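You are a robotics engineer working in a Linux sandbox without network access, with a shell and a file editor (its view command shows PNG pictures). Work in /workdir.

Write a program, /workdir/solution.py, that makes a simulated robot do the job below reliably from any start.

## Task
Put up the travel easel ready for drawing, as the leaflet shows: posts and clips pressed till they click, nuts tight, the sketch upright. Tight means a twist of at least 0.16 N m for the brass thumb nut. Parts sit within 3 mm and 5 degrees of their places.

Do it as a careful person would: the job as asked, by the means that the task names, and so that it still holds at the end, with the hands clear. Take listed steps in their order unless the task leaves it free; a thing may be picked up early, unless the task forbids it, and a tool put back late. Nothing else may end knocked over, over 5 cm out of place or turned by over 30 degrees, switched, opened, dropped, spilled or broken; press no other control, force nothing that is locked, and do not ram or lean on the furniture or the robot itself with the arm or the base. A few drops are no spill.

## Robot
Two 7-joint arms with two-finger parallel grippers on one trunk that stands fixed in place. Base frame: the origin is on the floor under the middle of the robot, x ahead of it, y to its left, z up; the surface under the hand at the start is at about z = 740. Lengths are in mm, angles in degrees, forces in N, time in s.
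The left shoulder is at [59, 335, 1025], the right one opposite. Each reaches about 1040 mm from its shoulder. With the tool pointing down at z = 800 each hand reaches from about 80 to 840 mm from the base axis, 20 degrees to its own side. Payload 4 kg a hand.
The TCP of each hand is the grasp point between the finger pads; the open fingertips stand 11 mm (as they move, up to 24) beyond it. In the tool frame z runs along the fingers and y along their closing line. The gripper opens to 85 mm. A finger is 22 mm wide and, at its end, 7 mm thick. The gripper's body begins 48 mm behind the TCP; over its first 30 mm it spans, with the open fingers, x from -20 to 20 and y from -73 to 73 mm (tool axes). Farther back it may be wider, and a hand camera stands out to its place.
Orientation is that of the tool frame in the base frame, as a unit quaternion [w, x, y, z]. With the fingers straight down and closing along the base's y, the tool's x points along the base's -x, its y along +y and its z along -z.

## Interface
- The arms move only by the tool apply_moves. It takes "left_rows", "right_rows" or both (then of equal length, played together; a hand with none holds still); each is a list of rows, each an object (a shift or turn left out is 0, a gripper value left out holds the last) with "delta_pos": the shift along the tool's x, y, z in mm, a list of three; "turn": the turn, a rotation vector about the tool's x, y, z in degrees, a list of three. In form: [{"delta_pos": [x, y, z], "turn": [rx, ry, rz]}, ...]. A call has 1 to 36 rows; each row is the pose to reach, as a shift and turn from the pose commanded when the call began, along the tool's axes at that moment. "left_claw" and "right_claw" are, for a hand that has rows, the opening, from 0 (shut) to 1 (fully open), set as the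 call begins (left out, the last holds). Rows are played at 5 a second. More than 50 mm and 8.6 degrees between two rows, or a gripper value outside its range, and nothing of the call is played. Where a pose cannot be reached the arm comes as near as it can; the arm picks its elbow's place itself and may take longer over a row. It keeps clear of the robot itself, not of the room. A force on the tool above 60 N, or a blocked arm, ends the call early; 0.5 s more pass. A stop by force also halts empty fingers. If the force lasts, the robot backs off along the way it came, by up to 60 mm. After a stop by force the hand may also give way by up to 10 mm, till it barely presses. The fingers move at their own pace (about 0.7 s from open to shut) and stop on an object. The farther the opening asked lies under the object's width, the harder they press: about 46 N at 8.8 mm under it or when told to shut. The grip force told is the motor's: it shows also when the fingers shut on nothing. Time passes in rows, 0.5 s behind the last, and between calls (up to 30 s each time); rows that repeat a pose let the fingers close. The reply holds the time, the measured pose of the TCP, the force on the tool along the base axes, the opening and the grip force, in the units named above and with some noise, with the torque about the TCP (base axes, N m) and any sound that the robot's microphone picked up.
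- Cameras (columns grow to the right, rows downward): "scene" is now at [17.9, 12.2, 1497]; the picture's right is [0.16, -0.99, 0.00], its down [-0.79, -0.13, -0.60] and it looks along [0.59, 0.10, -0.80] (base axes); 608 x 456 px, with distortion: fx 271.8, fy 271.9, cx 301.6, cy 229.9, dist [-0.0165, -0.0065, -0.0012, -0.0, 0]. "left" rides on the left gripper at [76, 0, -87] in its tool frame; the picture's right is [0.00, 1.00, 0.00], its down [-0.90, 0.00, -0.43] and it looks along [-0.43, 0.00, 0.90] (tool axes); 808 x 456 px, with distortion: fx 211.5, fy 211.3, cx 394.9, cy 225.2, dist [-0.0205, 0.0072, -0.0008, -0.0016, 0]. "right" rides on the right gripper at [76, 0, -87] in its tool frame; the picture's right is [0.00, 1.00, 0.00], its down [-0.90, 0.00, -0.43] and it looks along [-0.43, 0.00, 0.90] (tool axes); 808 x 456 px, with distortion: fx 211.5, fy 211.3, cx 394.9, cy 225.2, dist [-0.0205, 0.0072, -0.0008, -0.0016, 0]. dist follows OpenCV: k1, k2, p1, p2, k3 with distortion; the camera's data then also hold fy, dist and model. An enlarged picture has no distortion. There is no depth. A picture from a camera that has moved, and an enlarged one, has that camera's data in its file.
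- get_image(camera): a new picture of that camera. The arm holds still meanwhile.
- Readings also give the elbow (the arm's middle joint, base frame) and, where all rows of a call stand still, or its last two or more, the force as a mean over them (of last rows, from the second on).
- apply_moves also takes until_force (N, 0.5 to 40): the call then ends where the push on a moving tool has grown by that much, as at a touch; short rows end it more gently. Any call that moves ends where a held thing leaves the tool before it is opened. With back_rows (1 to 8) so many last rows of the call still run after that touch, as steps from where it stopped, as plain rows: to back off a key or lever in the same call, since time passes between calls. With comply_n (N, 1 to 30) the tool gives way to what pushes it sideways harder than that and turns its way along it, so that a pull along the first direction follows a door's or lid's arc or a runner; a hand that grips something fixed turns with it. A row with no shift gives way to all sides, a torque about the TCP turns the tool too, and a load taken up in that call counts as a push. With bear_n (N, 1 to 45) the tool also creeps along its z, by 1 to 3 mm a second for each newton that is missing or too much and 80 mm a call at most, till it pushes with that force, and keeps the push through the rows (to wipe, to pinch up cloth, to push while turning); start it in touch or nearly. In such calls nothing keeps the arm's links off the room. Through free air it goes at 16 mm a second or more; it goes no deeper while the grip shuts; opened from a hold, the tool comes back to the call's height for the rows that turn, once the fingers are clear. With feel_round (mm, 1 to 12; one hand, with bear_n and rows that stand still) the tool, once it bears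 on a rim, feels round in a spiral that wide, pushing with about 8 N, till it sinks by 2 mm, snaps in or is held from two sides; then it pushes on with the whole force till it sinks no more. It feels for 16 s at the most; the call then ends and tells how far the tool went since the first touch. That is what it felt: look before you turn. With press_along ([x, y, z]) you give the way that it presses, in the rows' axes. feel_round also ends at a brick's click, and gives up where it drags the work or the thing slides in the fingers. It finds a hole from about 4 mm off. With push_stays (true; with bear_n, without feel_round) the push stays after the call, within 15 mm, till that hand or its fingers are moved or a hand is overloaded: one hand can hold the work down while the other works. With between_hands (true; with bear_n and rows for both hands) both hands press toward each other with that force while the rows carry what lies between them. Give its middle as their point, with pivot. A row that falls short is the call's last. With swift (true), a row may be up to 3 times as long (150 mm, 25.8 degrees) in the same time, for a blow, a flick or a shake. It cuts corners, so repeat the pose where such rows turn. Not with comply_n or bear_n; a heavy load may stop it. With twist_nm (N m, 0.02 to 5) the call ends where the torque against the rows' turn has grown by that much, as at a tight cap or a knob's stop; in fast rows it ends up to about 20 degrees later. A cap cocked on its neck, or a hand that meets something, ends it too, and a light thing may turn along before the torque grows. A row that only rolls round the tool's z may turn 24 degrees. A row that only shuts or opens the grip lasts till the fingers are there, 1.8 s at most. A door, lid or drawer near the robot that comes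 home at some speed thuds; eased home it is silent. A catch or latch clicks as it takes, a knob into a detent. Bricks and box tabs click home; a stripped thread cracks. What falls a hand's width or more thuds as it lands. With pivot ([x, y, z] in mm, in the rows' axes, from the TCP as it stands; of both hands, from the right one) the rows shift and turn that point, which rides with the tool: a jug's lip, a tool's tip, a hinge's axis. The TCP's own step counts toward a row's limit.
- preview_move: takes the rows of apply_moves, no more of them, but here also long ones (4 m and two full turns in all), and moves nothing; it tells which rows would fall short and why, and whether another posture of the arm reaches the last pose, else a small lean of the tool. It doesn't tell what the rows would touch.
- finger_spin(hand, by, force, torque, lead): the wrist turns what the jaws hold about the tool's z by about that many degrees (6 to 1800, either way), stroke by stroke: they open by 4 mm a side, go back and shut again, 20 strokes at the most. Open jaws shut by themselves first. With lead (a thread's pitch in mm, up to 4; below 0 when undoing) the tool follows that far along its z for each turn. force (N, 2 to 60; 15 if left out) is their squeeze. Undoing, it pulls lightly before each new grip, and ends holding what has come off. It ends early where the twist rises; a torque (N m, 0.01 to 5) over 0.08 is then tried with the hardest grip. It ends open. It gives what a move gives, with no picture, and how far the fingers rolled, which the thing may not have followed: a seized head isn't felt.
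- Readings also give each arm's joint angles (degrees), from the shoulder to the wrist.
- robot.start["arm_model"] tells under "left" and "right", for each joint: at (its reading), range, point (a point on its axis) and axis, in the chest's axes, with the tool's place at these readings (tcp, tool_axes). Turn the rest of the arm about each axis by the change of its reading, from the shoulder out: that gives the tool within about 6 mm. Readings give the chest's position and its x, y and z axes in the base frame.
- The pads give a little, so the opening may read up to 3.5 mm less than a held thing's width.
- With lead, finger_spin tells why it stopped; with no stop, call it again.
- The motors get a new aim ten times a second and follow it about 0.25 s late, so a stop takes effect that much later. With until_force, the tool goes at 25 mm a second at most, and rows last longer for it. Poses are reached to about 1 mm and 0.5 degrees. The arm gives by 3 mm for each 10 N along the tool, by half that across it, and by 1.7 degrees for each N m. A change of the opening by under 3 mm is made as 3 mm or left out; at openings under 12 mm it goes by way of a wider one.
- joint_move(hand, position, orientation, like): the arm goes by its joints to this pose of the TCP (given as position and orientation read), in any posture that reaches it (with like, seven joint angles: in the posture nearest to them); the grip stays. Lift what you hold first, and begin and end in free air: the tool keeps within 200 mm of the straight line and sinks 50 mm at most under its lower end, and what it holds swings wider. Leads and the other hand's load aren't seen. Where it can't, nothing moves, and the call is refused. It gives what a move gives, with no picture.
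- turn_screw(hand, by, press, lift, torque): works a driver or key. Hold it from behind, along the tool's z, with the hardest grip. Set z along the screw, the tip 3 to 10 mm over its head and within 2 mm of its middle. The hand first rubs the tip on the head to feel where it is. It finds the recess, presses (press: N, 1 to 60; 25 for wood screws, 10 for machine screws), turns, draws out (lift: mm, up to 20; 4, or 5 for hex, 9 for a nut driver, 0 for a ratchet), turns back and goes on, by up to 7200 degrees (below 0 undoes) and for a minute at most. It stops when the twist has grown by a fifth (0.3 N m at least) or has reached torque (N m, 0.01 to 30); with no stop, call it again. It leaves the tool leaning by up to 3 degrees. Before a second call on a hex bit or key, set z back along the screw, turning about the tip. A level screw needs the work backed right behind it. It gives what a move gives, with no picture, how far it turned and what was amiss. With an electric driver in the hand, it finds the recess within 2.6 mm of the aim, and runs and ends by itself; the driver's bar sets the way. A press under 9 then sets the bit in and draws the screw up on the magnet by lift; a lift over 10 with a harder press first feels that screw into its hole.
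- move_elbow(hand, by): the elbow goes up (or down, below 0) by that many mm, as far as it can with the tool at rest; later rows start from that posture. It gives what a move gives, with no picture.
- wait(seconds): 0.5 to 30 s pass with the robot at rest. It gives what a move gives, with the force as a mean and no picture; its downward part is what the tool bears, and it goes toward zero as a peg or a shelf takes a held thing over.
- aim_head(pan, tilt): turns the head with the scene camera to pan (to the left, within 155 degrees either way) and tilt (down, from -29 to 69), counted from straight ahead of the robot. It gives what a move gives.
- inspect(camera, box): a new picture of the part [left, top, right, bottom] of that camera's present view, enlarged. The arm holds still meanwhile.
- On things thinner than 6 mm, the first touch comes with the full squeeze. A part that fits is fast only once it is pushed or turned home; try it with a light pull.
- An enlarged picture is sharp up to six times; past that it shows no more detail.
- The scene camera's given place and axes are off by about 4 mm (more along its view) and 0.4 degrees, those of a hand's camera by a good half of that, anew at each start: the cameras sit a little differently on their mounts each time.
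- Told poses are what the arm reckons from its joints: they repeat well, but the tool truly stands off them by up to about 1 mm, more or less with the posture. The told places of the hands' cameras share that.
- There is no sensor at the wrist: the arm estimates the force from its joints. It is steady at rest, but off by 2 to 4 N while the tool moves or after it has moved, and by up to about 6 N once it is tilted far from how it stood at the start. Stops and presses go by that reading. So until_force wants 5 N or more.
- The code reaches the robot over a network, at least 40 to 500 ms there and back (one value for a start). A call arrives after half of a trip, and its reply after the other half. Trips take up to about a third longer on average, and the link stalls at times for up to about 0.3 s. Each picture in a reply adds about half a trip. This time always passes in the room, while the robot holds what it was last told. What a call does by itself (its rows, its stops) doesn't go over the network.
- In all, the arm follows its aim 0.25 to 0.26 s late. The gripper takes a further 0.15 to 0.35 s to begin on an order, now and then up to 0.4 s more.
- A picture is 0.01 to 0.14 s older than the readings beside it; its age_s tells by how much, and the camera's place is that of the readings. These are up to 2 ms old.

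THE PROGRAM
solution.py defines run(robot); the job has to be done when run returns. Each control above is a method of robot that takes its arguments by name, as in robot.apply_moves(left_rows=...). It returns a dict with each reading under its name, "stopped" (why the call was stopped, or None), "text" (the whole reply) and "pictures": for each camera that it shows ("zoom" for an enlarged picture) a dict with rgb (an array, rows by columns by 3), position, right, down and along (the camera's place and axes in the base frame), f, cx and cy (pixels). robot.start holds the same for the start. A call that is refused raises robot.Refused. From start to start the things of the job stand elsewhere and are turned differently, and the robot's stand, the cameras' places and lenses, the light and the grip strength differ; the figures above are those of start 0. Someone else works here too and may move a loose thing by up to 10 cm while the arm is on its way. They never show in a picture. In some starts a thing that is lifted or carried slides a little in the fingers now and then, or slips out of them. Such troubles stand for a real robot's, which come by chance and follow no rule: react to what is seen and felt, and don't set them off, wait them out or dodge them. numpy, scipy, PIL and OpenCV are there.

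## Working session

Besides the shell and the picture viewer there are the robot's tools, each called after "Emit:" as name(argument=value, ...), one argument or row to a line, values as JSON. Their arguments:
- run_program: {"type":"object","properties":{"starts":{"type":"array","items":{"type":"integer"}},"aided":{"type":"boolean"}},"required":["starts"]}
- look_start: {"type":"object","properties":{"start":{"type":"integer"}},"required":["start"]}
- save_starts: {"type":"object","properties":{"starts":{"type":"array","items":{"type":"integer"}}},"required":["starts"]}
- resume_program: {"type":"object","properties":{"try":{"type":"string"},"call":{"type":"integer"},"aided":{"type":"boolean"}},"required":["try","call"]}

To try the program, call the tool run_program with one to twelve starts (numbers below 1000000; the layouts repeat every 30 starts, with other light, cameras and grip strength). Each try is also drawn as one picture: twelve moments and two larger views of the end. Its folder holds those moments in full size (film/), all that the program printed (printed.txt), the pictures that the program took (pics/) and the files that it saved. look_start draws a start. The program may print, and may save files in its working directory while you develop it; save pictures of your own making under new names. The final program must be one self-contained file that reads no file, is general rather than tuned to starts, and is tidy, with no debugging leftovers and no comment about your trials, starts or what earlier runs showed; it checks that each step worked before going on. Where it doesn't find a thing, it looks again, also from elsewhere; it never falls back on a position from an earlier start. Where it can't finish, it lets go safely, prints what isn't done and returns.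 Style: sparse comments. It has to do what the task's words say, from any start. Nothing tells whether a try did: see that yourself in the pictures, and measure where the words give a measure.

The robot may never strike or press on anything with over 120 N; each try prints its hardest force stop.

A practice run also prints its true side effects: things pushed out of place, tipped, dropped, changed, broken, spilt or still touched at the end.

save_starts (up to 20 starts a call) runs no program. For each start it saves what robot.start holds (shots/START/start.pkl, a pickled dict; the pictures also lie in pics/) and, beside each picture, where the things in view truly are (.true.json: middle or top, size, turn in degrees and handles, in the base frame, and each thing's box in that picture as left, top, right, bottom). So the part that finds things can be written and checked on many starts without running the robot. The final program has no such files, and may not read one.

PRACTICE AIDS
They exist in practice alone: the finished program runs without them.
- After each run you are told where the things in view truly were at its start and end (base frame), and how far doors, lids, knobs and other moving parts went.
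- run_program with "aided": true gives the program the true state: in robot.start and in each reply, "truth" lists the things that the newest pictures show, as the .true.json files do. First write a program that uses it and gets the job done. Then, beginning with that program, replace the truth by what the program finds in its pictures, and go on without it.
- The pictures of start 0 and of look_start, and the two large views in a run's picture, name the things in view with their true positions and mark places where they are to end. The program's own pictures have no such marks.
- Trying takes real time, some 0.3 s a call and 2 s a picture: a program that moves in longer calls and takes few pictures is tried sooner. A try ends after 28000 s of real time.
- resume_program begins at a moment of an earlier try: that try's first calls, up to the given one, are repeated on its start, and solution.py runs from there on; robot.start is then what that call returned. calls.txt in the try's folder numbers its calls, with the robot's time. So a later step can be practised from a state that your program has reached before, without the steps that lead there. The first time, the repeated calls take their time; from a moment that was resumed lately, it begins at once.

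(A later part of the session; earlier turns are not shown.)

```bash
cd /workdir/dev && cat d_search.py e_robot.py f_table.py
```

```text
def paint(canvas, outlines, value=1):
    for points in outlines:
        hull = cv2.convexHull(np.float32(np.clip(points, -1e4, 1e4)))
        cv2.fillConvexPoly(canvas, np.int32(hull * 8), value, shift=3)


def unexplained(view, things):
    """The view's tints, less what the known things (shape, pose) cover."""
    known = np.zeros(view.image.shape[:2], np.uint8)
    for shape, T, *_ in [*things, *view.blockers]:
        for solid in shape.solids:
            uv, depth = view.project(carry(T, solid))
            if depth.min() > 5:
                paint(known, [uv])
    known = cv2.dilate(known, np.ones((3, 3)))
    return {name: tint * (1 - known) for name, tint in view.tints.items()}


class Search:
    """Slides and turns the outline of a shape, lying as in rest, over the tints of a view."""

    def __init__(self, view, tints, shape, rest):
        self.view, self.tints, self.shape, self.rest = view, tints, shape, rest
        self.names = sorted(set(shape.tints) - {None})
        self.foreign = 'white' if self.names == ['white'] else 'clutter'
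        corners = carry(rest, shape.corners)
        self.height, self.width = np.ptp(corners[:, 2]), np.hypot(*corners[:, :2].T).max()
        self.level = TABLE + corners[:, 2].min() + self.height / 2

    def stencil(self, T, origin, pixel, half):
        """Weights on the level through origin: for each tint inside the outline, for clutter round it."""
        eye = self.view.place[:3, 3]
        rays = [carry(T, solid) - eye for solid in self.shape.solids]
        labels = np.zeros((2 * half + 1, 2 * half + 1), np.uint8)
        for k in np.argsort([-np.linalg.norm(r.sum(0)) / len(r) for r in rays]):
            shadow = eye + rays[k] * (origin[2] - eye[2]) / rays[k][:, 2:] - origin
            tint = self.shape.tints[k]
            paint(labels, [shadow[:, :2] / pixel + half], self.names.index(tint) + 1 if tint else 9)
        layers = [np.float32(labels == k + 1) for k in range(len(self.names))]
        area = max(sum(layer.sum() for layer in layers), 1)
        ring = np.float32(cv2.dilate(labels, np.ones((5, 5))) > 0) - (labels > 0)
        return [layer / area for layer in layers] + [ring * -0.7 / max(ring.sum(), 1)]

    def scan(self, x, y, cell, pixel, yaws):
        """The peaks (score, x, y, yaw) within cell pixels of a spot."""
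        origin, eye = np.array([x, y, self.level]), self.view.place[:3, 3]
        slant = min(np.hypot(*(origin - eye)[:2]) / (eye[2] - self.level), 2)
        half = int((self.width * 1.15 + self.height * slant / 1.6) / pixel) + 3
        steps = np.arange(-cell - half, cell + half + 1) * pixel
        uv = np.float32(self.view.project(origin + np.dstack(np.meshgrid(steps, steps, 0)))[0])
        maps = [cv2.remap(self.tints[name], uv, None, cv2.INTER_LINEAR) for name in self.names + [self.foreign]]
        best, best_yaw = np.zeros((2, 2 * cell + 1, 2 * cell + 1))
        for yaw in yaws:
            weights = self.stencil(pose((x, y, TABLE), Z * yaw) @ self.rest, origin, pixel, half)
            if any(w.sum() > 0.15 and m.sum() < 0.25 * np.count_nonzero(w) for m, w in zip(maps, weights)):
                break
            score = sum(cv2.matchTemplate(m, w, cv2.TM_CCORR) for m, w in zip(maps, weights))
            best_yaw[score > best] = yaw
            best = np.maximum(best, score)
        return [(best[r, c], x + (c - cell) * pixel, y + (r - cell) * pixel, best_yaw[r, c])
                for r, c in np.argwhere((best > 0.1) & (best == cv2.dilate(best, np.ones((7, 7)))))]

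    def best(self, area, headings=(0, 360), count=4):
        """The likeliest poses, with their scores, in an area given by its x and y limits."""
        pixel = np.clip(self.shape.radius / 20, 2.2, 10)
        cell = int(np.clip(9000 / self.height, 16 * pixel + 70, 300) / pixel / 2)
        yaw_step = 120 * pixel / self.width
        yaws = np.arange(*headings, yaw_step)
        spots = itertools.product(*(np.arange(low, high, 2 * cell * pixel) + cell * pixel for low, high in area))
        peaks = sorted((peak for x, y in spots for peak in self.scan(x, y, cell, pixel, yaws)), reverse=True)
        found = []
        for _, x, y, yaw in peaks[:count + 2]:
            finer = self.scan(x, y, 9, pixel / 2.5, yaw + np.linspace(-1, 1, 9) * yaw_step)
            found += sorted(finer)[-1:]
        return [(score, pose((x, y, TABLE), Z * yaw) @ self.rest) for score, x, y, yaw in sorted(found)[::-1][:count]]


# ---------------------------------------------------------------- the arms

UPPER_ARM, FOREARM, WRIST = 420.8, 314.3, 309.5
DOWN = turn(Y, 180)
HOVER = 70.0


class Rig:
    """The robot's calls and its latest readings. Catches are clicks heard and nuts come tight."""

    def __init__(self, robot):
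        self.robot, self.last = robot, robot.start
        self.lenses = robot.start['pictures']
        self.greys = {name: table_grey(picture) for name, picture in self.lenses.items()}
        self.catches = 0

    def call(self, method, **arguments):
        try:
            reply = getattr(self.robot, method)(**arguments)
        except self.robot.Refused as refusal:
            raise Trouble(f'{method} was refused: {refusal}')
        if 'left_position' in reply:
            self.last = reply
        self.catches += bool(re.search(r'heard.*(snap|click)|rose to the torque', reply['text']))
        return reply

    def enlarge(self, camera, middle, zoom):
        size = np.array(self.lenses[camera]['rgb'].shape[1::-1])
        half = size / 2 / np.clip(zoom, 1.01, 6)
        middle = np.clip(middle, half, size - half)
        corners = np.r_[middle - half, middle + half].round().astype(int)
        return self.call('inspect', camera=camera, box=corners.tolist())['pictures']['zoom']


class Hand:
    def __init__(self, rig, name):
        self.rig, self.name = rig, name
        self.side = 1 if name == 'left' else -1
        self.shoulder = np.add(rig.last['chest position'], (59, 335.3 * self.side, 0))
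        self.home = pose((400, 570 * self.side, 1030), Z * (180 + 9 * self.side)) @ DOWN
        self.mount = MOUNT
        self.thing = self.held = None
        self.idle_force = np.zeros(3)

    def reading(self, name):
        return self.rig.last[f'{self.name}_{name}']

    @property
    def pose(self):
        w, x, y, z = self.reading('orientation')
        return pose(self.reading('position'), Rotation.from_quat([x, y, z, w]).as_rotvec(degrees=True))

    @property
    def width(self):
        return self.reading('width')

    def posture(self, T):
        """Stretch of the arm, lean of the upper arm, bend of the wrist and roll of the last joint."""
        z = T[..., :3, 2]
        line = T[..., :3, 3] - WRIST * z - self.shoulder
        stretch, way = np.linalg.norm(line, axis=-1, keepdims=True), unit(line)
        along = (UPPER_ARM ** 2 - FOREARM ** 2 + stretch ** 2) / (2 * stretch)
        elbow = way * along + unit(Z - way * way[..., 2:]) * np.sqrt(np.maximum(UPPER_ARM ** 2 - along ** 2, 0))
        axis = np.cross(line - elbow, z)
        roll = np.degrees(np.arctan2((axis * T[..., :3, 0]).sum(-1), -(axis * T[..., :3, 1]).sum(-1)))
        return stretch[..., 0], angle(way, Z) - angle(way, elbow), angle(line - elbow, z), -roll * self.side

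    def strain(self, T):
        """A cost that grows toward the limits of the arm and of the room, and is infinite beyond them."""
        stretch, lean, bend, roll = self.posture(T)
        wrist = T[..., :3, 3] - WRIST * T[..., :3, 2]
        aside = np.abs(wrist[..., 1])
        trunk = np.hypot(np.maximum(wrist[..., 0], 0), np.maximum(aside - 330, 0))
        shares = np.array([ramp(stretch, 680, 727), ramp(stretch, 380, 290), ramp(trunk, 250, 150), ramp(aside, 610, 690),
                           ramp(lean, 18, 3), ramp(bend, 95, 112), 0.7 * ramp(bend, 25, 5), ramp(np.abs(roll), 120, 165)])
        return np.where(shares.max(0) < 1, 2 * (shares ** 2).sum(0), np.inf)

    def within_reach(self, T, lean=3):
        """The pose, shifted level till the arm is neither stretched nor its upper half near upright."""
        line = T[:3, 3] - WRIST * T[:3, 2] - self.shoulder
        out, elbow = np.hypot(*line[:2]), carry(turn(Y, lean), Z * UPPER_ARM)
        near, far, beyond = np.sqrt(np.maximum(np.square([290, 727, FOREARM]) - (line[2] - [0, 0, elbow[2]]) ** 2, 0))
        return moved(T, np.r_[line[:2], 0] * (np.clip(out, max(near, elbow[0] + beyond), far) / out - 1))

    def drifted(self, limit):
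        """Whether the arm has left its usual posture, with the elbow up, by more than this angle."""
        joints = self.reading('joint angles')
        return joints[1] < 3 or abs(joints[2]) > limit or abs(joints[4]) > 120

    def rows(self, poses):
        rows, back, last = [], inv(self.pose), np.zeros(3)
        for T in poses:
            short = rotvec(back @ T)
            last = min(short, short - 360 * unit(short), key=lambda way: np.linalg.norm(way - last))
            rows.append({'delta_pos': (back @ T)[:3, 3].tolist(), 'turn': last.tolist()})
        return rows

    def reaches(self, poses):
        rows = self.rows(poses[::-(len(poses) // 36 + 1)][::-1])
        return 'short' not in self.rig.call('preview_move', **{f'{self.name}_rows': rows})['text']

    def move(self, poses, width=None, **how):
        """One call through the poses."""
        if width is not None:
            how[f'{self.name}_claw'] = float(np.clip(width / 85, 0, 1))
        reply = self.rig.call('apply_moves', **{f'{self.name}_rows': self.rows(poses)}, **how)
        if self.thing and 'left the tool' in reply['text']:
            lost, self.thing = self.thing, None
            lost.last = laid(lost.shape, self.pose @ self.held) if lost.lying else lost.last
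            raise Trouble(f'the {lost.kind} slipped out')
        return reply

    def follow(self, poses, width=None):
        """Goes through the poses in free air."""
        for start in range(0, len(poses), 20):
            part = poses[start:start + 20]
            stopped = self.move(part + part[-1:], width)['stopped']
            if not stopped and 2.5 < apart(self.pose, part[-1])[0] < 30:
                stopped = self.move(blend(self.pose, part[-1], 10) + part[-1:])['stopped']
            self.idle_force = np.array(self.reading('wrist_force'))
            distance, twist = apart(self.pose, part[-1])
            if stopped or distance > 8 or twist > 4:
                raise Trouble(f'the {self.name} hand stopped short: {stopped}')

    def line(self, T, width=None, step=30):
        self.follow(blend(self.pose, T, step), width)

    def feel(self, T, force, slow=0):
        """Goes straight to T, slowly at both ends, or till it meets this force; gives what is left."""
        start = self.pose
        length = np.linalg.norm(T[:3, 3] - start[:3, 3])
        marks = [0]
        while marks[-1] < length:
            gentle = marks[-1] < slow or marks[-1] > length - 10
            marks.append(min(marks[-1] + (1.5 if gentle else max(4, length / 18)), length))
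        poses = []
        for mark in marks[1:] + marks[-1:]:
            poses.append(start @ pose(rotvec=rotvec(inv(start) @ T) * min(mark / 8, mark / length + 0.5, 1)))
            poses[-1][:3, 3] += (T[:3, 3] - start[:3, 3]) * mark / length
        self.move(poses, until_force=force)
        return (T[:3, 3] - self.pose[:3, 3]) @ unit(T[:3, 3] - start[:3, 3])

    def press(self, way, force, **how):
        """Pushes along a direction with this force, and keeps the push; gives how far it went."""
        start = self.pose
        self.move([start] * 6, bear_n=float(np.clip(force - self.idle_force @ way, 1, 45)),
                  press_along=(way @ start[:3, :3]).tolist(), **how)
        return (self.pose - start)[:3, 3] @ way

    def withdraw(self):
        self.line(self.within_reach(self.pose @ shift(z=-HOVER)), step=15)

    def untangle(self, T):
        """Goes to a pose by the joints, into the usual posture."""
        x, y, z, w = Rotation.from_matrix(T[:3, :3]).as_quat()
        self.rig.call('joint_move', hand=self.name, position=T[:3, 3].tolist(), orientation=[w, x, y, z],
                      like=[-35, 20, 0, 88, 0, 72, 26])

    def jaws(self, width):
        return self.move([self.pose], width)

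    def look(self, points):
        """An enlarged picture of the points."""
        place, lens = self.pose @ self.mount, self.rig.lenses[self.name]
        size = np.array(lens['rgb'].shape[1::-1])
        seen = carry(inv(place), points)
        uv = np.clip(lens['f'] * seen[:, :2] / np.maximum(seen[:, 2:], 1) + (lens['cx'], lens['cy']), 0, size)
        picture = self.rig.enlarge(self.name, (uv.min(0) + uv.max(0)) / 2, (size / (np.ptp(uv, axis=0) + 16)).min())
        view = View(picture, place, self.rig.greys[self.name])
        view.blockers = [(gripper(round(self.width), False), self.pose, 1.5)]
        return view

    def calibrate(self):
        """Finds how the camera sits on the hand from the open fingers in its picture."""
        pads = open_pads()
        view = self.look(carry(self.pose, np.vstack([pads.corners, pads.corners + 15 * Z])))
        view.place, view.blockers, T = MOUNT, [], np.eye(4)
        for reach in (7, 1.5):
            fit = Fit(pads, T, [view], give=(4, 4, 4, 0.25, 0.25, 0.25), axes=MOUNT, reach=reach)
            T = fit.pose
        self.mount = inv(T) @ MOUNT
        return fit.support > 0.7


# ---------------------------------------------------------------- what is on the table

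KIT = ('base', 'leaflet', 'rack', 'holder', 'cradle', 'ledge', 'rail', 'arm', 'arm', 'bottle', 'eraser',
       'nut', 'nut', 'short post', 'short post', 'clip', 'clip')
FITTINGS = ('leaflet', 'rack', 'holder', 'cradle')
GENTLE, ROUND, SHEETS = ('eraser', 'bottle'), ('nut', 'bottle'), ('board', 'pad')
AREA = ((170, 900), (-660, 740))
LEVEL = (5, 5, 0.05, 0.05, 0.05, 5)
NEARLY_LEVEL = (5, 5, 0.6, 0.25, 0.25, 5)


class Thing:
    def __init__(self, kind, carrier=None, slot=None):
        self.kind, self.shape = kind, SHAPES[kind]
        self.carrier, self.slot = carrier, slot
        self.pose = self.last = None
        self.lying = carrier is None

    @property
    def middle(self):
        return carry(self.pose, self.shape.middle)

    def corners(self, margin=0):
        return carry(self.pose, self.shape.corners + margin * unit(self.shape.corners - self.shape.middle))

    def cloud(self):
        return carry(self.pose, self.shape.skin(int(np.clip(self.shape.radius / 30, 3, 8)))[:, :3])


def laid(shape, T):
    """The pose nearest to T in which the shape rests on the table."""
    rest = max(shape.rests, key=lambda rest: rest[2, :3] @ T[2, :3])
    middle = shift(*carry(T, shape.middle))
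    T = middle @ pose(rotvec=swing(T[:3, :3] @ rest[2, :3], Z)) @ inv(middle) @ T
    return moved(T, -Z * headroom(shape, T))


def usual_rest(kind):
    """How a thing of this kind is laid out."""
    T = {'short post': turn(Y, 90), 'clip': UPRIGHT}.get(kind)
    return np.eye(4) if T is None else moved(T, -Z * carry(T, SHAPES[kind].corners)[:, 2].min())


def wide_fit(shape, T, view, others, give, spans=None, axes=None, reach=3.0):
    """The fit from T, or a clearly better one from farther round it."""
    if axes is None:
        axes = frame(carry(T, shape.middle), T[:3, np.abs(T[2, :3]).argmin()], Z)
    best, around = Fit(shape, T, [view], others, give, axes, reach), T
    for turning in (1, 0) if spans else ():
        if best.support < 0.9:
            for start in sweep(view, shape, around, [(s, at, 0.6) for s, at in others],
                               np.multiply(spans, np.repeat([1, turning], 3)), around @ inv(T) @ axes, 2 + turning):
                fit = Fit(shape, start, [view], others, give, start @ inv(T) @ axes, 2)
                best = fit if fit.score > best.score + 0.03 else best
        around = best.pose
    return best


def best_fit(kind, shape, T, view, others, give=LEVEL, spans=None, reach=3.0, lying=False):
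    """The best of the fits from T and from the poses that look much like it."""
    middle = shift(*shape.middle)
    starts = [T @ middle @ alike @ inv(middle) for alike in ALIKE.get(kind, [np.eye(4)])]
    fits = [wide_fit(shape, laid(shape, T) if lying else T, view, others, give, spans, reach=reach) for T in starts]
    return max(fits, key=lambda fit: fit.score + 0.01 * (fit is fits[0]))


class Table:
    """The easel, the parts that are still loose and the things that they stand in."""

    def __init__(self):
        self.things = []
        for kind in KIT:
            thing = Thing(kind)
            self.things += [thing] + [Thing(rider, thing, slot) for rider, slot in RIDERS.get(kind, ())]
        self.easel = self.things[0]
        self.members = [(self.easel.shape, np.eye(4))]
        self.seen_spots = []

    def known(self, *but):
        return [thing for thing in self.things if thing.pose is not None and thing not in but]

    def others(self, *but):
        return [(thing.shape, thing.pose) for thing in self.known(*but)]

    def attach(self, thing, place):
        self.things.remove(thing)
        self.members.append((thing.shape, place))
        self.easel.shape = Shape.union(self.members)

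    def riders(self, thing):
        return [rider for rider in self.things if rider.carrier is thing]

    def forget(self, thing):
        thing = thing.carrier or thing
        for member in [thing] + self.riders(thing):
            if member.pose is not None:
                member.last, member.pose = member.pose, None

    def find(self, thing, view, area=AREA, any_way=False):
        """Looks for a thing, with what rides in it, where it last was and among what is unexplained."""
        riders, shape, others = self.riders(thing), thing.shape, self.others()
        if riders:
            shape = Shape.union([(shape, np.eye(4))] + [(rider.shape, rider.slot) for rider in riders])
        part = thing.kind in GRIPS
        give, best, merit = LEVEL if part else (6, 6, 1.5, 0.3, 0.3, 6), None, 0.88
        if thing.last is not None and not any_way:
            fit = wide_fit(shape, thing.last, view, others, give, (8, 8, 0, 0, 0, 5))
            best = fit if fit.good else None
        if best is None:
            tints = unexplained(view, others)
            headings = (-130, -50) if thing.kind == 'leaflet' else (0, 360)
            rests = shape.rests if any_way else [usual_rest(thing.kind)]
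            found = sorted((item for rest in rests for item in Search(view, tints, shape, rest).best(area, headings)),
                           key=lambda item: -item[0])
            for score, T in found[:6]:
                if score > max(0.35, found[0][0] - 0.2):
                    fit = best_fit(thing.kind, shape, T, view, others, give, None, 3 + shape.radius / 40, part)
                    if fit.support > 0.4 and fit.score > 0.28 and score + fit.score > merit:
                        best, merit, thing.lying = fit, score + fit.score, True
        if best:
            T = best.pose
            thing.pose = T if part else frame(np.r_[T[:2, 3], TABLE], np.cross(Z, T[:3, 0]), Z)
            self.seen_spots.append(thing.middle[:2])
            for rider in riders:
                rider.pose = thing.pose @ rider.slot
            for rider in riders:
                rider.pose = best_fit(rider.kind, rider.shape, rider.pose, view, self.others(rider), reach=2).pose

    def shows(self, view, thing):
        points = carry(thing.pose, thing.shape.edges[::10, :3])
        return view.seen(points, [(shape, T, 1) for shape, T in self.others(thing)]).mean() > 0.6

    def measure(self, thing, view):
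        """Fits a thing in a close view; forgets it and gives false if it is not there."""
        level = thing.lying or thing is self.easel
        fit = best_fit(thing.kind, thing.shape, thing.pose, view, self.others(thing, thing.carrier),
                       NEARLY_LEVEL if level else (5, 5, 0.5, 1.5, 1.5, 5),
                       (21, 21, 0, 0, 0, 2 if thing is self.easel else 10), 3, level)
        if not fit.good:
            self.forget(thing)
        elif thing.kind in ROUND and angle(fit.pose[:3, 2], Z) < 5:
            thing.pose = frame(laid(thing.shape, fit.pose)[:3, 3] if level else fit.pose[:3, 3], thing.pose[:3, 1], Z)
        else:
            thing.pose = laid(thing.shape, fit.pose) if level else fit.pose
        return fit.good

    def review(self, view):
        """Forgets the things that the view shows to be gone."""
        for thing in self.known():
            if thing.pose is not None and thing.kind not in FITTINGS and self.shows(view, thing):
                fit = Fit(thing.shape, thing.pose, [view], self.others(thing), LEVEL, reach=3)
                if fit.score < 0.28 or fit.support < 0.4:
                    self.forget(thing)

    def find_lost(self, view, area=AREA):
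        for any_way in (False, True):
            for thing in self.things:
                if thing.pose is None and thing.carrier is None and (thing.kind in GRIPS or not any_way):
                    self.find(thing, view, area, any_way)

    def lacks(self, kind):
        """The things that are needed for a part of this kind and have not been found."""
        parts = [thing for thing in self.things if thing.kind == kind]
        if any(part.pose is not None for part in parts):
            parts = []
        return [thing for thing in [self.easel] + parts if thing.pose is None]

    def free_spots(self, radius, count=10):
        """Spots with room round them between the things, spread over the table's middle."""
        cloud = cKDTree(np.vstack([thing.cloud() for thing in self.known()])[::5, :2])
        hull = ConvexHull(self.seen_spots).equations
        spots = box(range(260, 720, 15), range(-380, 400, 15), (TABLE,))
        spots = spots[(spots[:, :2] @ hull[:, :2].T + hull[:, 2]).max(1) < 0]
        room = cloud.query(spots[:, :2])[0]
        merit = np.minimum(room, radius + 50) - 0.1 * np.hypot(spots[:, 0] - 450, spots[:, 1])
        chosen = []
        for k in np.argsort(-merit):
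            if room[k] > 25 and len(chosen) < count and all(np.linalg.norm(spots[k] - spot) > 70 for spot in chosen):
                chosen.append(spots[k])
        return chosen


def gap(shape, T, cloud):
    """The least distance, up to 40 mm, from a shape at T to a cloud of points."""
    points = carry(inv(T), cloud)
    points = points[((points > shape.corners.min(0) - 40) & (points < shape.corners.max(0) + 40)).all(1)]
    return min(shape.depth(points).min(), 40) if len(points) else 40


def headroom(shape, T):
    """How far the shape's lowest corner stands over the table."""
    return (T[..., 2, :3] @ shape.corners.T).min(-1) + T[..., 2, 3] - TABLE
```

```bash
cd /workdir/dev && cat g_plan.py h_job.py
```

```text
# ---------------------------------------------------------------- choosing grips and ways

SPARE, GAP, SEATED = 10.0, 14.0, 2.8


class Seat:
    """A place for a part on the easel.

    The part goes in by depth, against the direction out, and is let go at the pose release.
    Where the hand has more to do after that, it must also reach its grip on the pose sequel.
    """

    def __init__(self, name, kind, place, depth, out=None, release=None, sequel=None):
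        self.name, self.kind, self.place, self.depth, self.sequel = name, kind, place, depth, sequel
        self.out = place[:3, 2] if out is None else out
        self.release = place if release is None else release

    def turned(self, T):
        return Seat(self.name, self.kind, self.place @ T, self.depth, self.out, self.release @ T, self.sequel)


POSTS = [Seat(f'the {side} {kind}', kind, shift(x, y, DECK), 16)
         for kind, y in (('tall post', POST_Y), ('short post', -POST_Y))
         for side, x in (('left', -POST_X), ('right', POST_X))]


def steady(kind, rest):
    """Whether a part may be left lying so between two grips."""
    up = rest[2, :3]
    if 'post' in kind:
        return abs(up[2]) < 0.5
    if kind == 'clip':
        return abs(up[0]) < 0.5 and up[1] > -0.5
    return up[2] > 0.99 and kind not in SHEETS


class Surroundings:
    """The room that a hand has while it handles a thing."""

    def __init__(self, table, thing=None):
        sure = [other for other in table.known(thing) if other is table.easel or thing and other is thing.carrier]
        self.sure, self.rough = (np.vstack([np.zeros((1, 3))] + [other.cloud() for other in group])
                                 for group in (sure, table.known(thing, *sure)))
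        self.all = np.vstack([self.sure, self.rough])

    def room(self, shape, T):
        return min(gap(shape, T, self.all), headroom(shape, T))

    def grip_cost(self, T, width):
        """What it costs to close on something at T; infinite where the hand would hit something."""
        shape = gripper(round(width + SPARE))
        T = T @ shift(z=fingertip(width) - fingertip(width + SPARE))
        if headroom(shape, T) < 1.2 or gap(shape, T, self.sure) < 0.8:
            return np.inf
        near = min(gap(shape, T, self.rough), self.room(gripper(85), T @ shift(z=-HOVER)))
        return np.inf if near < 1.5 else 5 * ramp(near, 10, 1.5) ** 2


def pose_cost(hand, T, lift):
    """What the arm's reach and the camera's view cost at tool poses, hovering and lifted too."""
    lifted = T.copy()
    lifted[..., :3, 3] += lift
    strain = np.maximum.reduce([hand.strain(T), hand.strain(T @ shift(z=-HOVER)), hand.strain(lifted)])
    tilt, slant = angle(T[..., :3, 2], -Z), angle(T[..., :3, :3] @ MOUNT[:3, 2], -Z)
    return np.where(tilt > 66, np.inf, strain + (tilt / 55) ** 2 + 2.5 * ramp(slant, 45, 80) ** 2)


class Plan:
    """The cheapest chain of grips that takes a thing to a goal, set down on the way if need be.

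    Stops are (pose, lift, toll, seat); the goals have no toll. Room is checked only for the
    grips that a chain uses, and the search is repeated till a whole chain has passed.
    """

    def __init__(self, hands, table, thing, stops, failed, square=False):
        self.hands, self.thing, self.grips = hands, thing, GRIPS[thing.kind]
        self.around = Surroundings(table, thing)
        self.stops = [(thing.pose, Z * 35, np.inf, None)] + stops
        poses, lifts, self.tolls = (np.array(column) for column in list(zip(*self.stops))[:3])
        self.tools = poses[:, None] @ self.grips.poses
        free = headroom(gripper(round(self.grips.widths.max())), self.tools) > 1.2
        self.costs = np.full((len(poses), len(hands), len(self.grips.poses)), np.inf)
        for k, hand in enumerate(hands):
            lift = np.broadcast_to(lifts[:, None], (*free.shape, 3))[free]
            self.costs[:, k][free] = pose_cost(hand, self.tools[free], lift)
            for stop, (*_, seat) in enumerate(self.stops):
                if seat and seat.sequel is not None:
                    self.costs[stop, k] += hand.strain(table.easel.pose @ seat.sequel @ self.grips.poses)
            for other, grip in failed:
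                self.costs[:, k] += 1.5 * (other is hand) * (np.abs(self.grips.poses - grip)[:, :3, :3].max((1, 2)) < 0.1)
        sights = inv(self.grips.poses @ MOUNT)[:, 1:3] @ np.c_[thing.shape.corners, np.ones(len(thing.shape.corners))].T
        self.costs += self.grips.costs / 2 + 0.8 * (sights.sum(1).min(1) < 0)
        self.costs[np.ix_([seat is not None for *_, seat in self.stops], range(len(hands)), self.grips.skews > 0)] = np.inf
        if square:
            self.costs[np.ix_(self.tolls == 0, range(len(hands)), self.grips.leans > 0)] = np.inf
        self.checked = set()
        self.cost, self.legs = self.cheapest()
        while not all([self.passes(stop, grip) for *ends, _, grip in self.legs for stop in ends]):
            self.cost, self.legs = self.cheapest()

    def cheapest(self):
        costs = self.costs.reshape(len(self.stops), -1)
        to_go, rounds = np.where(self.tolls == 0, 0, np.inf), []
        for _ in range(3):
            setting = costs + (to_go + self.tolls)[:, None]
            taking = costs + setting.min(0)
            rounds.append((taking, setting))
            to_go = np.where(self.tolls == 0, 0, taking.min(1))
        stop, legs = 0, []
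        while self.tolls[stop] > 0 and np.isfinite(to_go[0]):
            taking, setting = rounds.pop()
            option = taking[stop].argmin()
            legs.append((stop, setting[:, option].argmin(), *divmod(option, len(self.grips.poses))))
            stop = legs[-1][1]
        return to_go[0], legs

    def passes(self, stop, grip):
        """Adds the cost of the room at a grip, once; true if that changed nothing."""
        if (stop, grip) in self.checked:
            return True
        if stop not in self.checked:
            self.checked.add(stop)
            T, _, toll, seat = self.stops[stop]
            if stop and seat is None and gap(self.thing.shape, T, self.around.all) < 20:
                self.costs[stop] = np.inf
                return False
        self.checked.add((stop, grip))
        width = self.grips.widths[grip]
        if gap(gripper(round(width + SPARE)), self.grips.poses[grip], self.thing.shape.skin(4)[:, :3]) < 2.5:
            self.costs[:, :, grip] = np.inf
            return False
        cost = self.around.grip_cost(self.tools[stop, grip], width)
        self.costs[stop, :, grip] += cost
        return cost == 0


def ways(hand, goal, around, width, floor):
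    """Paths to a goal that keep the hand and its load clear and above a floor, the lowest first."""
    start, shapes = hand.pose, [(gripper(round(width)), np.eye(4))]
    if hand.thing:
        shapes.append((hand.thing.shape, hand.held))
    for level in np.arange(min(start[2, 3], goal[2, 3]), 1200, 22):
        up, over = (hand.within_reach(moved(T, Z * max(level - T[2, 3], 0))) for T in (start, goal))
        options = []
        for laps in (0, 1, -1):
            across = [hand.within_reach(T, 14) for T in blend(up, over, 40, laps=laps)[:-1]] + [over]
            rolls = np.unwrap(hand.posture(np.array([start] + across))[3], period=360)
            rolls += 360 * round((hand.reading('joint angles')[6] - rolls[0]) / 360)
            options.append((abs(rolls[-1]), across))
        across = min(options, key=lambda option: option[0])[1]
        checks = [T for A, B in zip([up] + across, across) for T in blend(A, B, 22, 5)]
        if all(headroom(shape, T @ held) > floor and around.room(shape, T @ held) > 18
               for T in checks for shape, held in shapes):
            yield [T for A, B in zip([start, up] + across, [up] + across + [goal]) for T in blend(A, B, 42, 8.3)
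                   if max(apart(A, B)) > 0.3] + [goal]


# ---------------------------------------------------------------- handling

class Worker:
    """Finds parts, takes them and sets them down."""

    def __init__(self, robot):
        self.rig = Rig(robot)
        self.hands = [Hand(self.rig, name) for name in ('left', 'right')]
        self.table = Table()
        self.easel = self.table.easel
        self.head_error, self.sightings = np.eye(4), []
        self.part, self.failed, self.tried = None, [], None

    def glide(self, hand, goal, width=None):
        """Goes to a pose over everything on the table; false if the arm would not follow."""
        around = Surroundings(self.table, hand.thing)
        floor = 180 if self.easel.pose is None else 0
        for path in itertools.islice(ways(hand, goal, around, max(width or 0, hand.width), floor), 0, 5, 2):
            if hand.reaches(path):
                hand.follow(path, width)
                return True
        return False

    def send_home(self, hand):
        home = moved(hand.home, Z * 110) if hand.thing else hand.home
        if not self.glide(hand, home, None if hand.thing else 85):
            hand.line(hand.within_reach(moved(hand.pose, Z * max(home[2, 3] - hand.pose[2, 3], 1))))
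            hand.untangle(home)
        elif hand.drifted(25):
            with contextlib.suppress(Trouble):
                hand.untangle(home)

    def travel(self, hand, goal, width=None):
        if not self.glide(hand, goal, width):
            self.send_home(hand)
            if not self.glide(hand, goal, width):
                raise Trouble(f'the {hand.name} hand has no way there')

    def park(self, but=None):
        for hand in self.hands:
            if apart(hand.pose, hand.home)[0] > 15 and (hand is not but or hand.drifted(50)):
                self.send_home(hand)

    def overview(self):
        self.park()
        self.rig.call('aim_head', pan=4, tilt=53)
        picture = stitch([self.rig.enlarge('scene', (u, v), 3) for v in (150, 295) for u in (108, 304, 500)])
        return View(picture, camera_pose(picture) @ self.head_error, self.rig.greys['scene'])

    def choices(self, tools, width, spare):
        """The tool poses that leave room round the hand, as (cost, hand, pose), the easiest first."""
        around = Surroundings(self.table, self.part)
        options = [(cost, hand, T) for hand in self.hands for cost, T in zip(pose_cost(hand, tools, Z), tools)]
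        for cost, hand, T in sorted(options, key=lambda option: option[0]):
            if np.isfinite(cost) and around.room(gripper(width), T) > spare:
                yield cost, hand, T

    def reach_for(self, tools, width, spare, hover=HOVER):
        """Takes the hand that suits best to just before one of the tool poses."""
        for _, hand, T in self.choices(np.array(tools), width, spare):
            self.park(but=hand)
            self.travel(hand, T @ shift(z=-hover), 85)
            return hand, T
        raise Trouble('neither hand reaches there')

    def look_from_above(self, spot, distance=330):
        """A picture of what is round a spot, by the hand that can best look down on it."""
        tools = []
        for yaw, lean in itertools.product(yaws(12), (15, 30, 45)):
            T = yaw @ turn(Y, lean) @ DOWN
            eye = T @ MOUNT
            tools.append(moved(T, spot - eye[:3, 3] - distance * (eye[:3, 2] + 0.15 * eye[:3, 1])))
        hand, _ = self.reach_for(tools, 85, 25, 0)
        return hand.look(spot + distance * box((-0.45, 0.45), (-0.45, 0.45), (0,)))

    def correct_head(self, view, rough):
        """Finds how the head's camera sits from its sightings, and shifts what only it has seen."""
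        rays, points = map(np.array, zip(*self.sightings))
        told = view.place @ inv(self.head_error)

        def misses(error):
            seen = carry(inv(told @ pose(error[:3], error[3:])), points)
            return np.r_[np.cross(seen, rays).ravel() / 1.2, error / (4, 4, 6, 0.4, 0.4, 0.4)]

        error = least_squares(misses, np.zeros(6), loss='soft_l1').x
        self.head_error = pose(error[:3], error[3:])
        view.place = told @ self.head_error
        for thing in self.table.known():
            if thing in rough:
                ray, offset = view.place[:3, :3] @ rough[thing], view.place[:3, 3] - thing.middle
                thing.pose = moved(thing.pose, offset - ray * offset[2] / ray[2])

    def survey(self):
        """Looks from the head for what has moved or is missing, then at each find from above."""
        view = self.overview()
        self.table.review(view)
        known = self.table.known()
        self.table.find_lost(view)
        rough = {thing: unit(carry(inv(view.place), thing.middle)) for thing in self.table.known(*known)}
        while things := [thing for thing in self.table.known() if thing in rough and thing.kind not in FITTINGS]:
            near = np.array([thing.middle for thing in things if np.linalg.norm(thing.middle - things[0].middle) < 240])
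            spot = (near.min(0) + near.max(0) + 2 * things[0].middle) / 4
            close = self.look_from_above(spot)
            for thing in things:
                if thing.pose is not None and (thing is things[0] or self.table.shows(close, thing)):
                    ray = rough.pop(thing)
                    if self.table.measure(thing, close):
                        self.sightings.append((ray, thing.middle))
                        self.correct_head(view, rough)
                    else:
                        self.table.find(thing.carrier or thing, close, np.add.outer(spot[:2], (-170, 170)))

    def take_stock(self):
        for hand in self.hands:
            if not (hand.calibrate() or hand.calibrate()):
                hand.mount = MOUNT
        self.survey()

    def find_lost(self, kind=None):
        """Makes sure of the easel and of a part of this kind, if need be by searching from above."""
        self.survey()
        spots = [carry(thing.last, thing.shape.middle)[:2] for thing in self.table.lacks(kind) if thing.last is not None]
        for spot in spots + list(itertools.product((660, 360), (-420, -140, 140, 420))):
            if self.table.lacks(kind):
                with contextlib.suppress(Trouble):
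                    view = self.look_from_above(np.r_[spot, TABLE])
                    self.table.find_lost(view, np.add.outer(spot, (-170, 170)))
        for thing in self.table.lacks(kind):
            raise Trouble(f'the {thing.kind} is not to be seen')

    def stops(self, thing, seat):
        """Where a thing may be set down: its seat, a free socket, or the table."""
        E = self.easel.pose
        stops = [(E @ seat.release @ same, E[:3, :3] @ seat.out * (seat.depth + GAP), 0, seat.turned(same))
                 for same in SAME.get(seat.kind, [np.eye(4)])]
        if 'post' in seat.kind:
            for socket in self.free_sockets(thing):
                for yaw in yaws(4):
                    loose = Seat(None, seat.kind, socket.place @ yaw @ shift(z=3), socket.depth - 3)
                    stops.append((E @ loose.place, Z * (loose.depth + GAP), 2.5, loose))
        rests = [rest for rest in thing.shape.rests if steady(thing.kind, rest)]
        for spot, yaw, rest in itertools.product(self.table.free_spots(thing.shape.radius), yaws(12), rests):
            stops.append((shift(*spot) @ yaw @ rest, Z * GAP, 3.5, None))
        return stops

    def free_sockets(self, thing):
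        taken = [place for _, place in self.table.members[1:]]
        taken += [inv(self.easel.pose) @ other.pose for other in self.table.known(thing, self.easel)]
        return [seat for seat in POSTS if all(apart(seat.place, place)[0] > 20 for place in taken)]

    def bring(self, seat, chosen=None):
        """Takes a part in a grip that suits its seat; gives the hand and the seat, turned to suit the grip."""
        for _ in range(10):
            things = [thing for thing in self.table.known() if thing.kind == seat.kind and chosen in (None, thing)]
            plan = min((Plan(self.hands, self.table, thing, self.stops(thing, seat), self.failed, seat.kind == 'nut')
                        for thing in things), key=lambda plan: plan.cost)
            if not plan.legs:
                raise Trouble(f'the {seat.kind} cannot be gripped')
            _, stop, hand, grip = plan.legs[0]
            hand, chosen = self.hands[hand], plan.thing
            self.tried = hand, plan.grips.poses[grip]
            if not self.take(hand, chosen, plan.grips.poses[grip], plan.grips.widths[grip]):
                continue
            T, _, toll, target = plan.stops[stop]
            if toll == 0:
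                return hand, target
            if target:
                self.insert(hand, target)
            else:
                self.lay_down(hand, T)
            self.let_go(hand, lying=target is None)
        raise Trouble(f'the {seat.kind} does not keep still')

    def take(self, hand, thing, grip, width):
        """Looks at a thing once more and lifts it; false if it lies otherwise than was planned for."""
        planned = thing.pose
        self.park(but=hand)
        self.travel(hand, planned @ grip @ shift(z=-HOVER), 85)
        if not self.table.measure(thing, hand.look(thing.corners(16))):
            raise Trouble(f'the {thing.kind} is not where it was')
        T = thing.pose @ grip
        around = Surroundings(self.table, thing)
        if max(apart(thing.pose, planned)) > 12 or np.isinf(around.grip_cost(T, width) + hand.strain(T)):
            return False
        hand.line(T @ shift(z=-32), width + SPARE, step=12)
        if hand.feel(T, 9) < 2.5:
            hand.jaws(width - 4 if thing.kind in GENTLE else 0)
        if abs(hand.width - width + 1) > 3.5:
            hand.jaws(max(hand.width, width) + SPARE)
            hand.withdraw()
            self.table.forget(thing)
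            raise Trouble(f'the {thing.kind} did not come between the fingers')
        hand.thing, hand.held = thing, inv(hand.pose) @ thing.pose
        hand.held[1, 3] -= carry(hand.held, grip[:3, 3])[1]
        thing.last, thing.pose, thing.carrier = thing.pose, None, None
        hand.line(hand.within_reach(moved(hand.pose, Z * 35)), step=9)
        return True

    def measure_load(self, hand, view):
        """Finds how the part sits in the hand; false if the view does not show it."""
        thing, tool = hand.thing, hand.pose
        fit = wide_fit(thing.shape, tool @ hand.held, view, self.table.others(),
                       (1.2, 0.4, 1.2, 0.4, 0.8, 0.4), (9, 0, 9, 0, 15, 0), tool)
        if fit.support > 0.5:
            hand.held = inv(tool) @ fit.pose
        return fit.support > 0.5

    def measure_easel(self, view, near, loads=()):
        easel = self.easel
        fit = wide_fit(easel.shape, laid(SHAPES['base'], easel.pose), view, self.table.others(easel) + list(loads),
                       (3, 3, 0.6, 0.2, 0.2, 0.5), (12, 12, 0, 0, 0, 2), shift(*near))
        if fit.support < 0.5:
            self.table.forget(easel)
            raise Trouble('the easel is not where it was')
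        easel.pose = fit.pose

    def offer(self, hand, seat):
        """Holds the part just off its seat and measures both; gives the tool's pose that seats it."""
        thing = hand.thing
        for attempt in range(3):
            home = self.easel.pose @ seat.release
            out = self.easel.pose[:3, :3] @ seat.out
            above = moved(home, out * (seat.depth + GAP)) @ inv(hand.held)
            if max(apart(hand.pose, above)) > 25:
                self.travel(hand, above)
            else:
                hand.line(above)
            corners = np.vstack([carry(T, thing.shape.corners) for T in (home, hand.pose @ hand.held)])
            view = hand.look((corners[:, None] + box((-25, 25), (-25, 25), (0,))).reshape(-1, 3))
            if not self.measure_load(hand, view) and not self.failed:
                raise Trouble(f'the {thing.kind} is not in the hand as it was taken')
            self.measure_easel(view, home[:3, 3], [(thing.shape, hand.pose @ hand.held)])
            tool = self.easel.pose @ seat.release @ inv(hand.held)
            if max(apart(moved(tool, out * (seat.depth + GAP)), hand.pose)) < 4:
                break
        return tool, out

    def insert(self, hand, seat):
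        """Guides the part into its seat till it stops; gives how far it still stands off."""
        past = 2 if seat.name else 0
        for _ in range(3):
            tool, out = self.offer(hand, seat)
            hand.line(moved(tool, out * (seat.depth + 4)))
            left = hand.feel(moved(tool, -out * past), 8, slow=10) - past
            if left > SEATED and seat.kind not in SHEETS:
                left -= hand.press(-out, 9, feel_round=4)
                hand.press(-out, 1.5)
            if left < SEATED or seat.kind in SHEETS and left < 8:
                return left
            hand.line(moved(hand.pose, out * (seat.depth + 5 - left)), step=6)
        raise Trouble(f'the {seat.kind} does not go in')

    def lay_down(self, hand, T, height=GAP):
        thing = hand.thing
        self.travel(hand, moved(T, Z * height) @ inv(hand.held))
        self.measure_load(hand, hand.look(carry(hand.pose @ hand.held, thing.shape.corners * 1.6)))
        hand.line(moved(T, Z * (height - 6)) @ inv(hand.held))
        hand.feel(moved(T, -Z * 1.5) @ inv(hand.held), 6)

    def let_go(self, hand, lying=False):
        thing, T = hand.thing, hand.pose @ hand.held
        hand.jaws(hand.width + SPARE)
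        thing.pose, thing.lying = laid(thing.shape, T) if lying else T, lying
        hand.thing = None
        hand.withdraw()

    def empty_hands(self):
        """Puts back what a hand still holds."""
        for hand in self.hands:
            if hand.thing and hand.width < 3:
                hand.thing = None
            if hand.thing:
                self.lay_down(hand, hand.thing.last, 35)
                self.let_go(hand, hand.thing.lying)
                self.part = None
```

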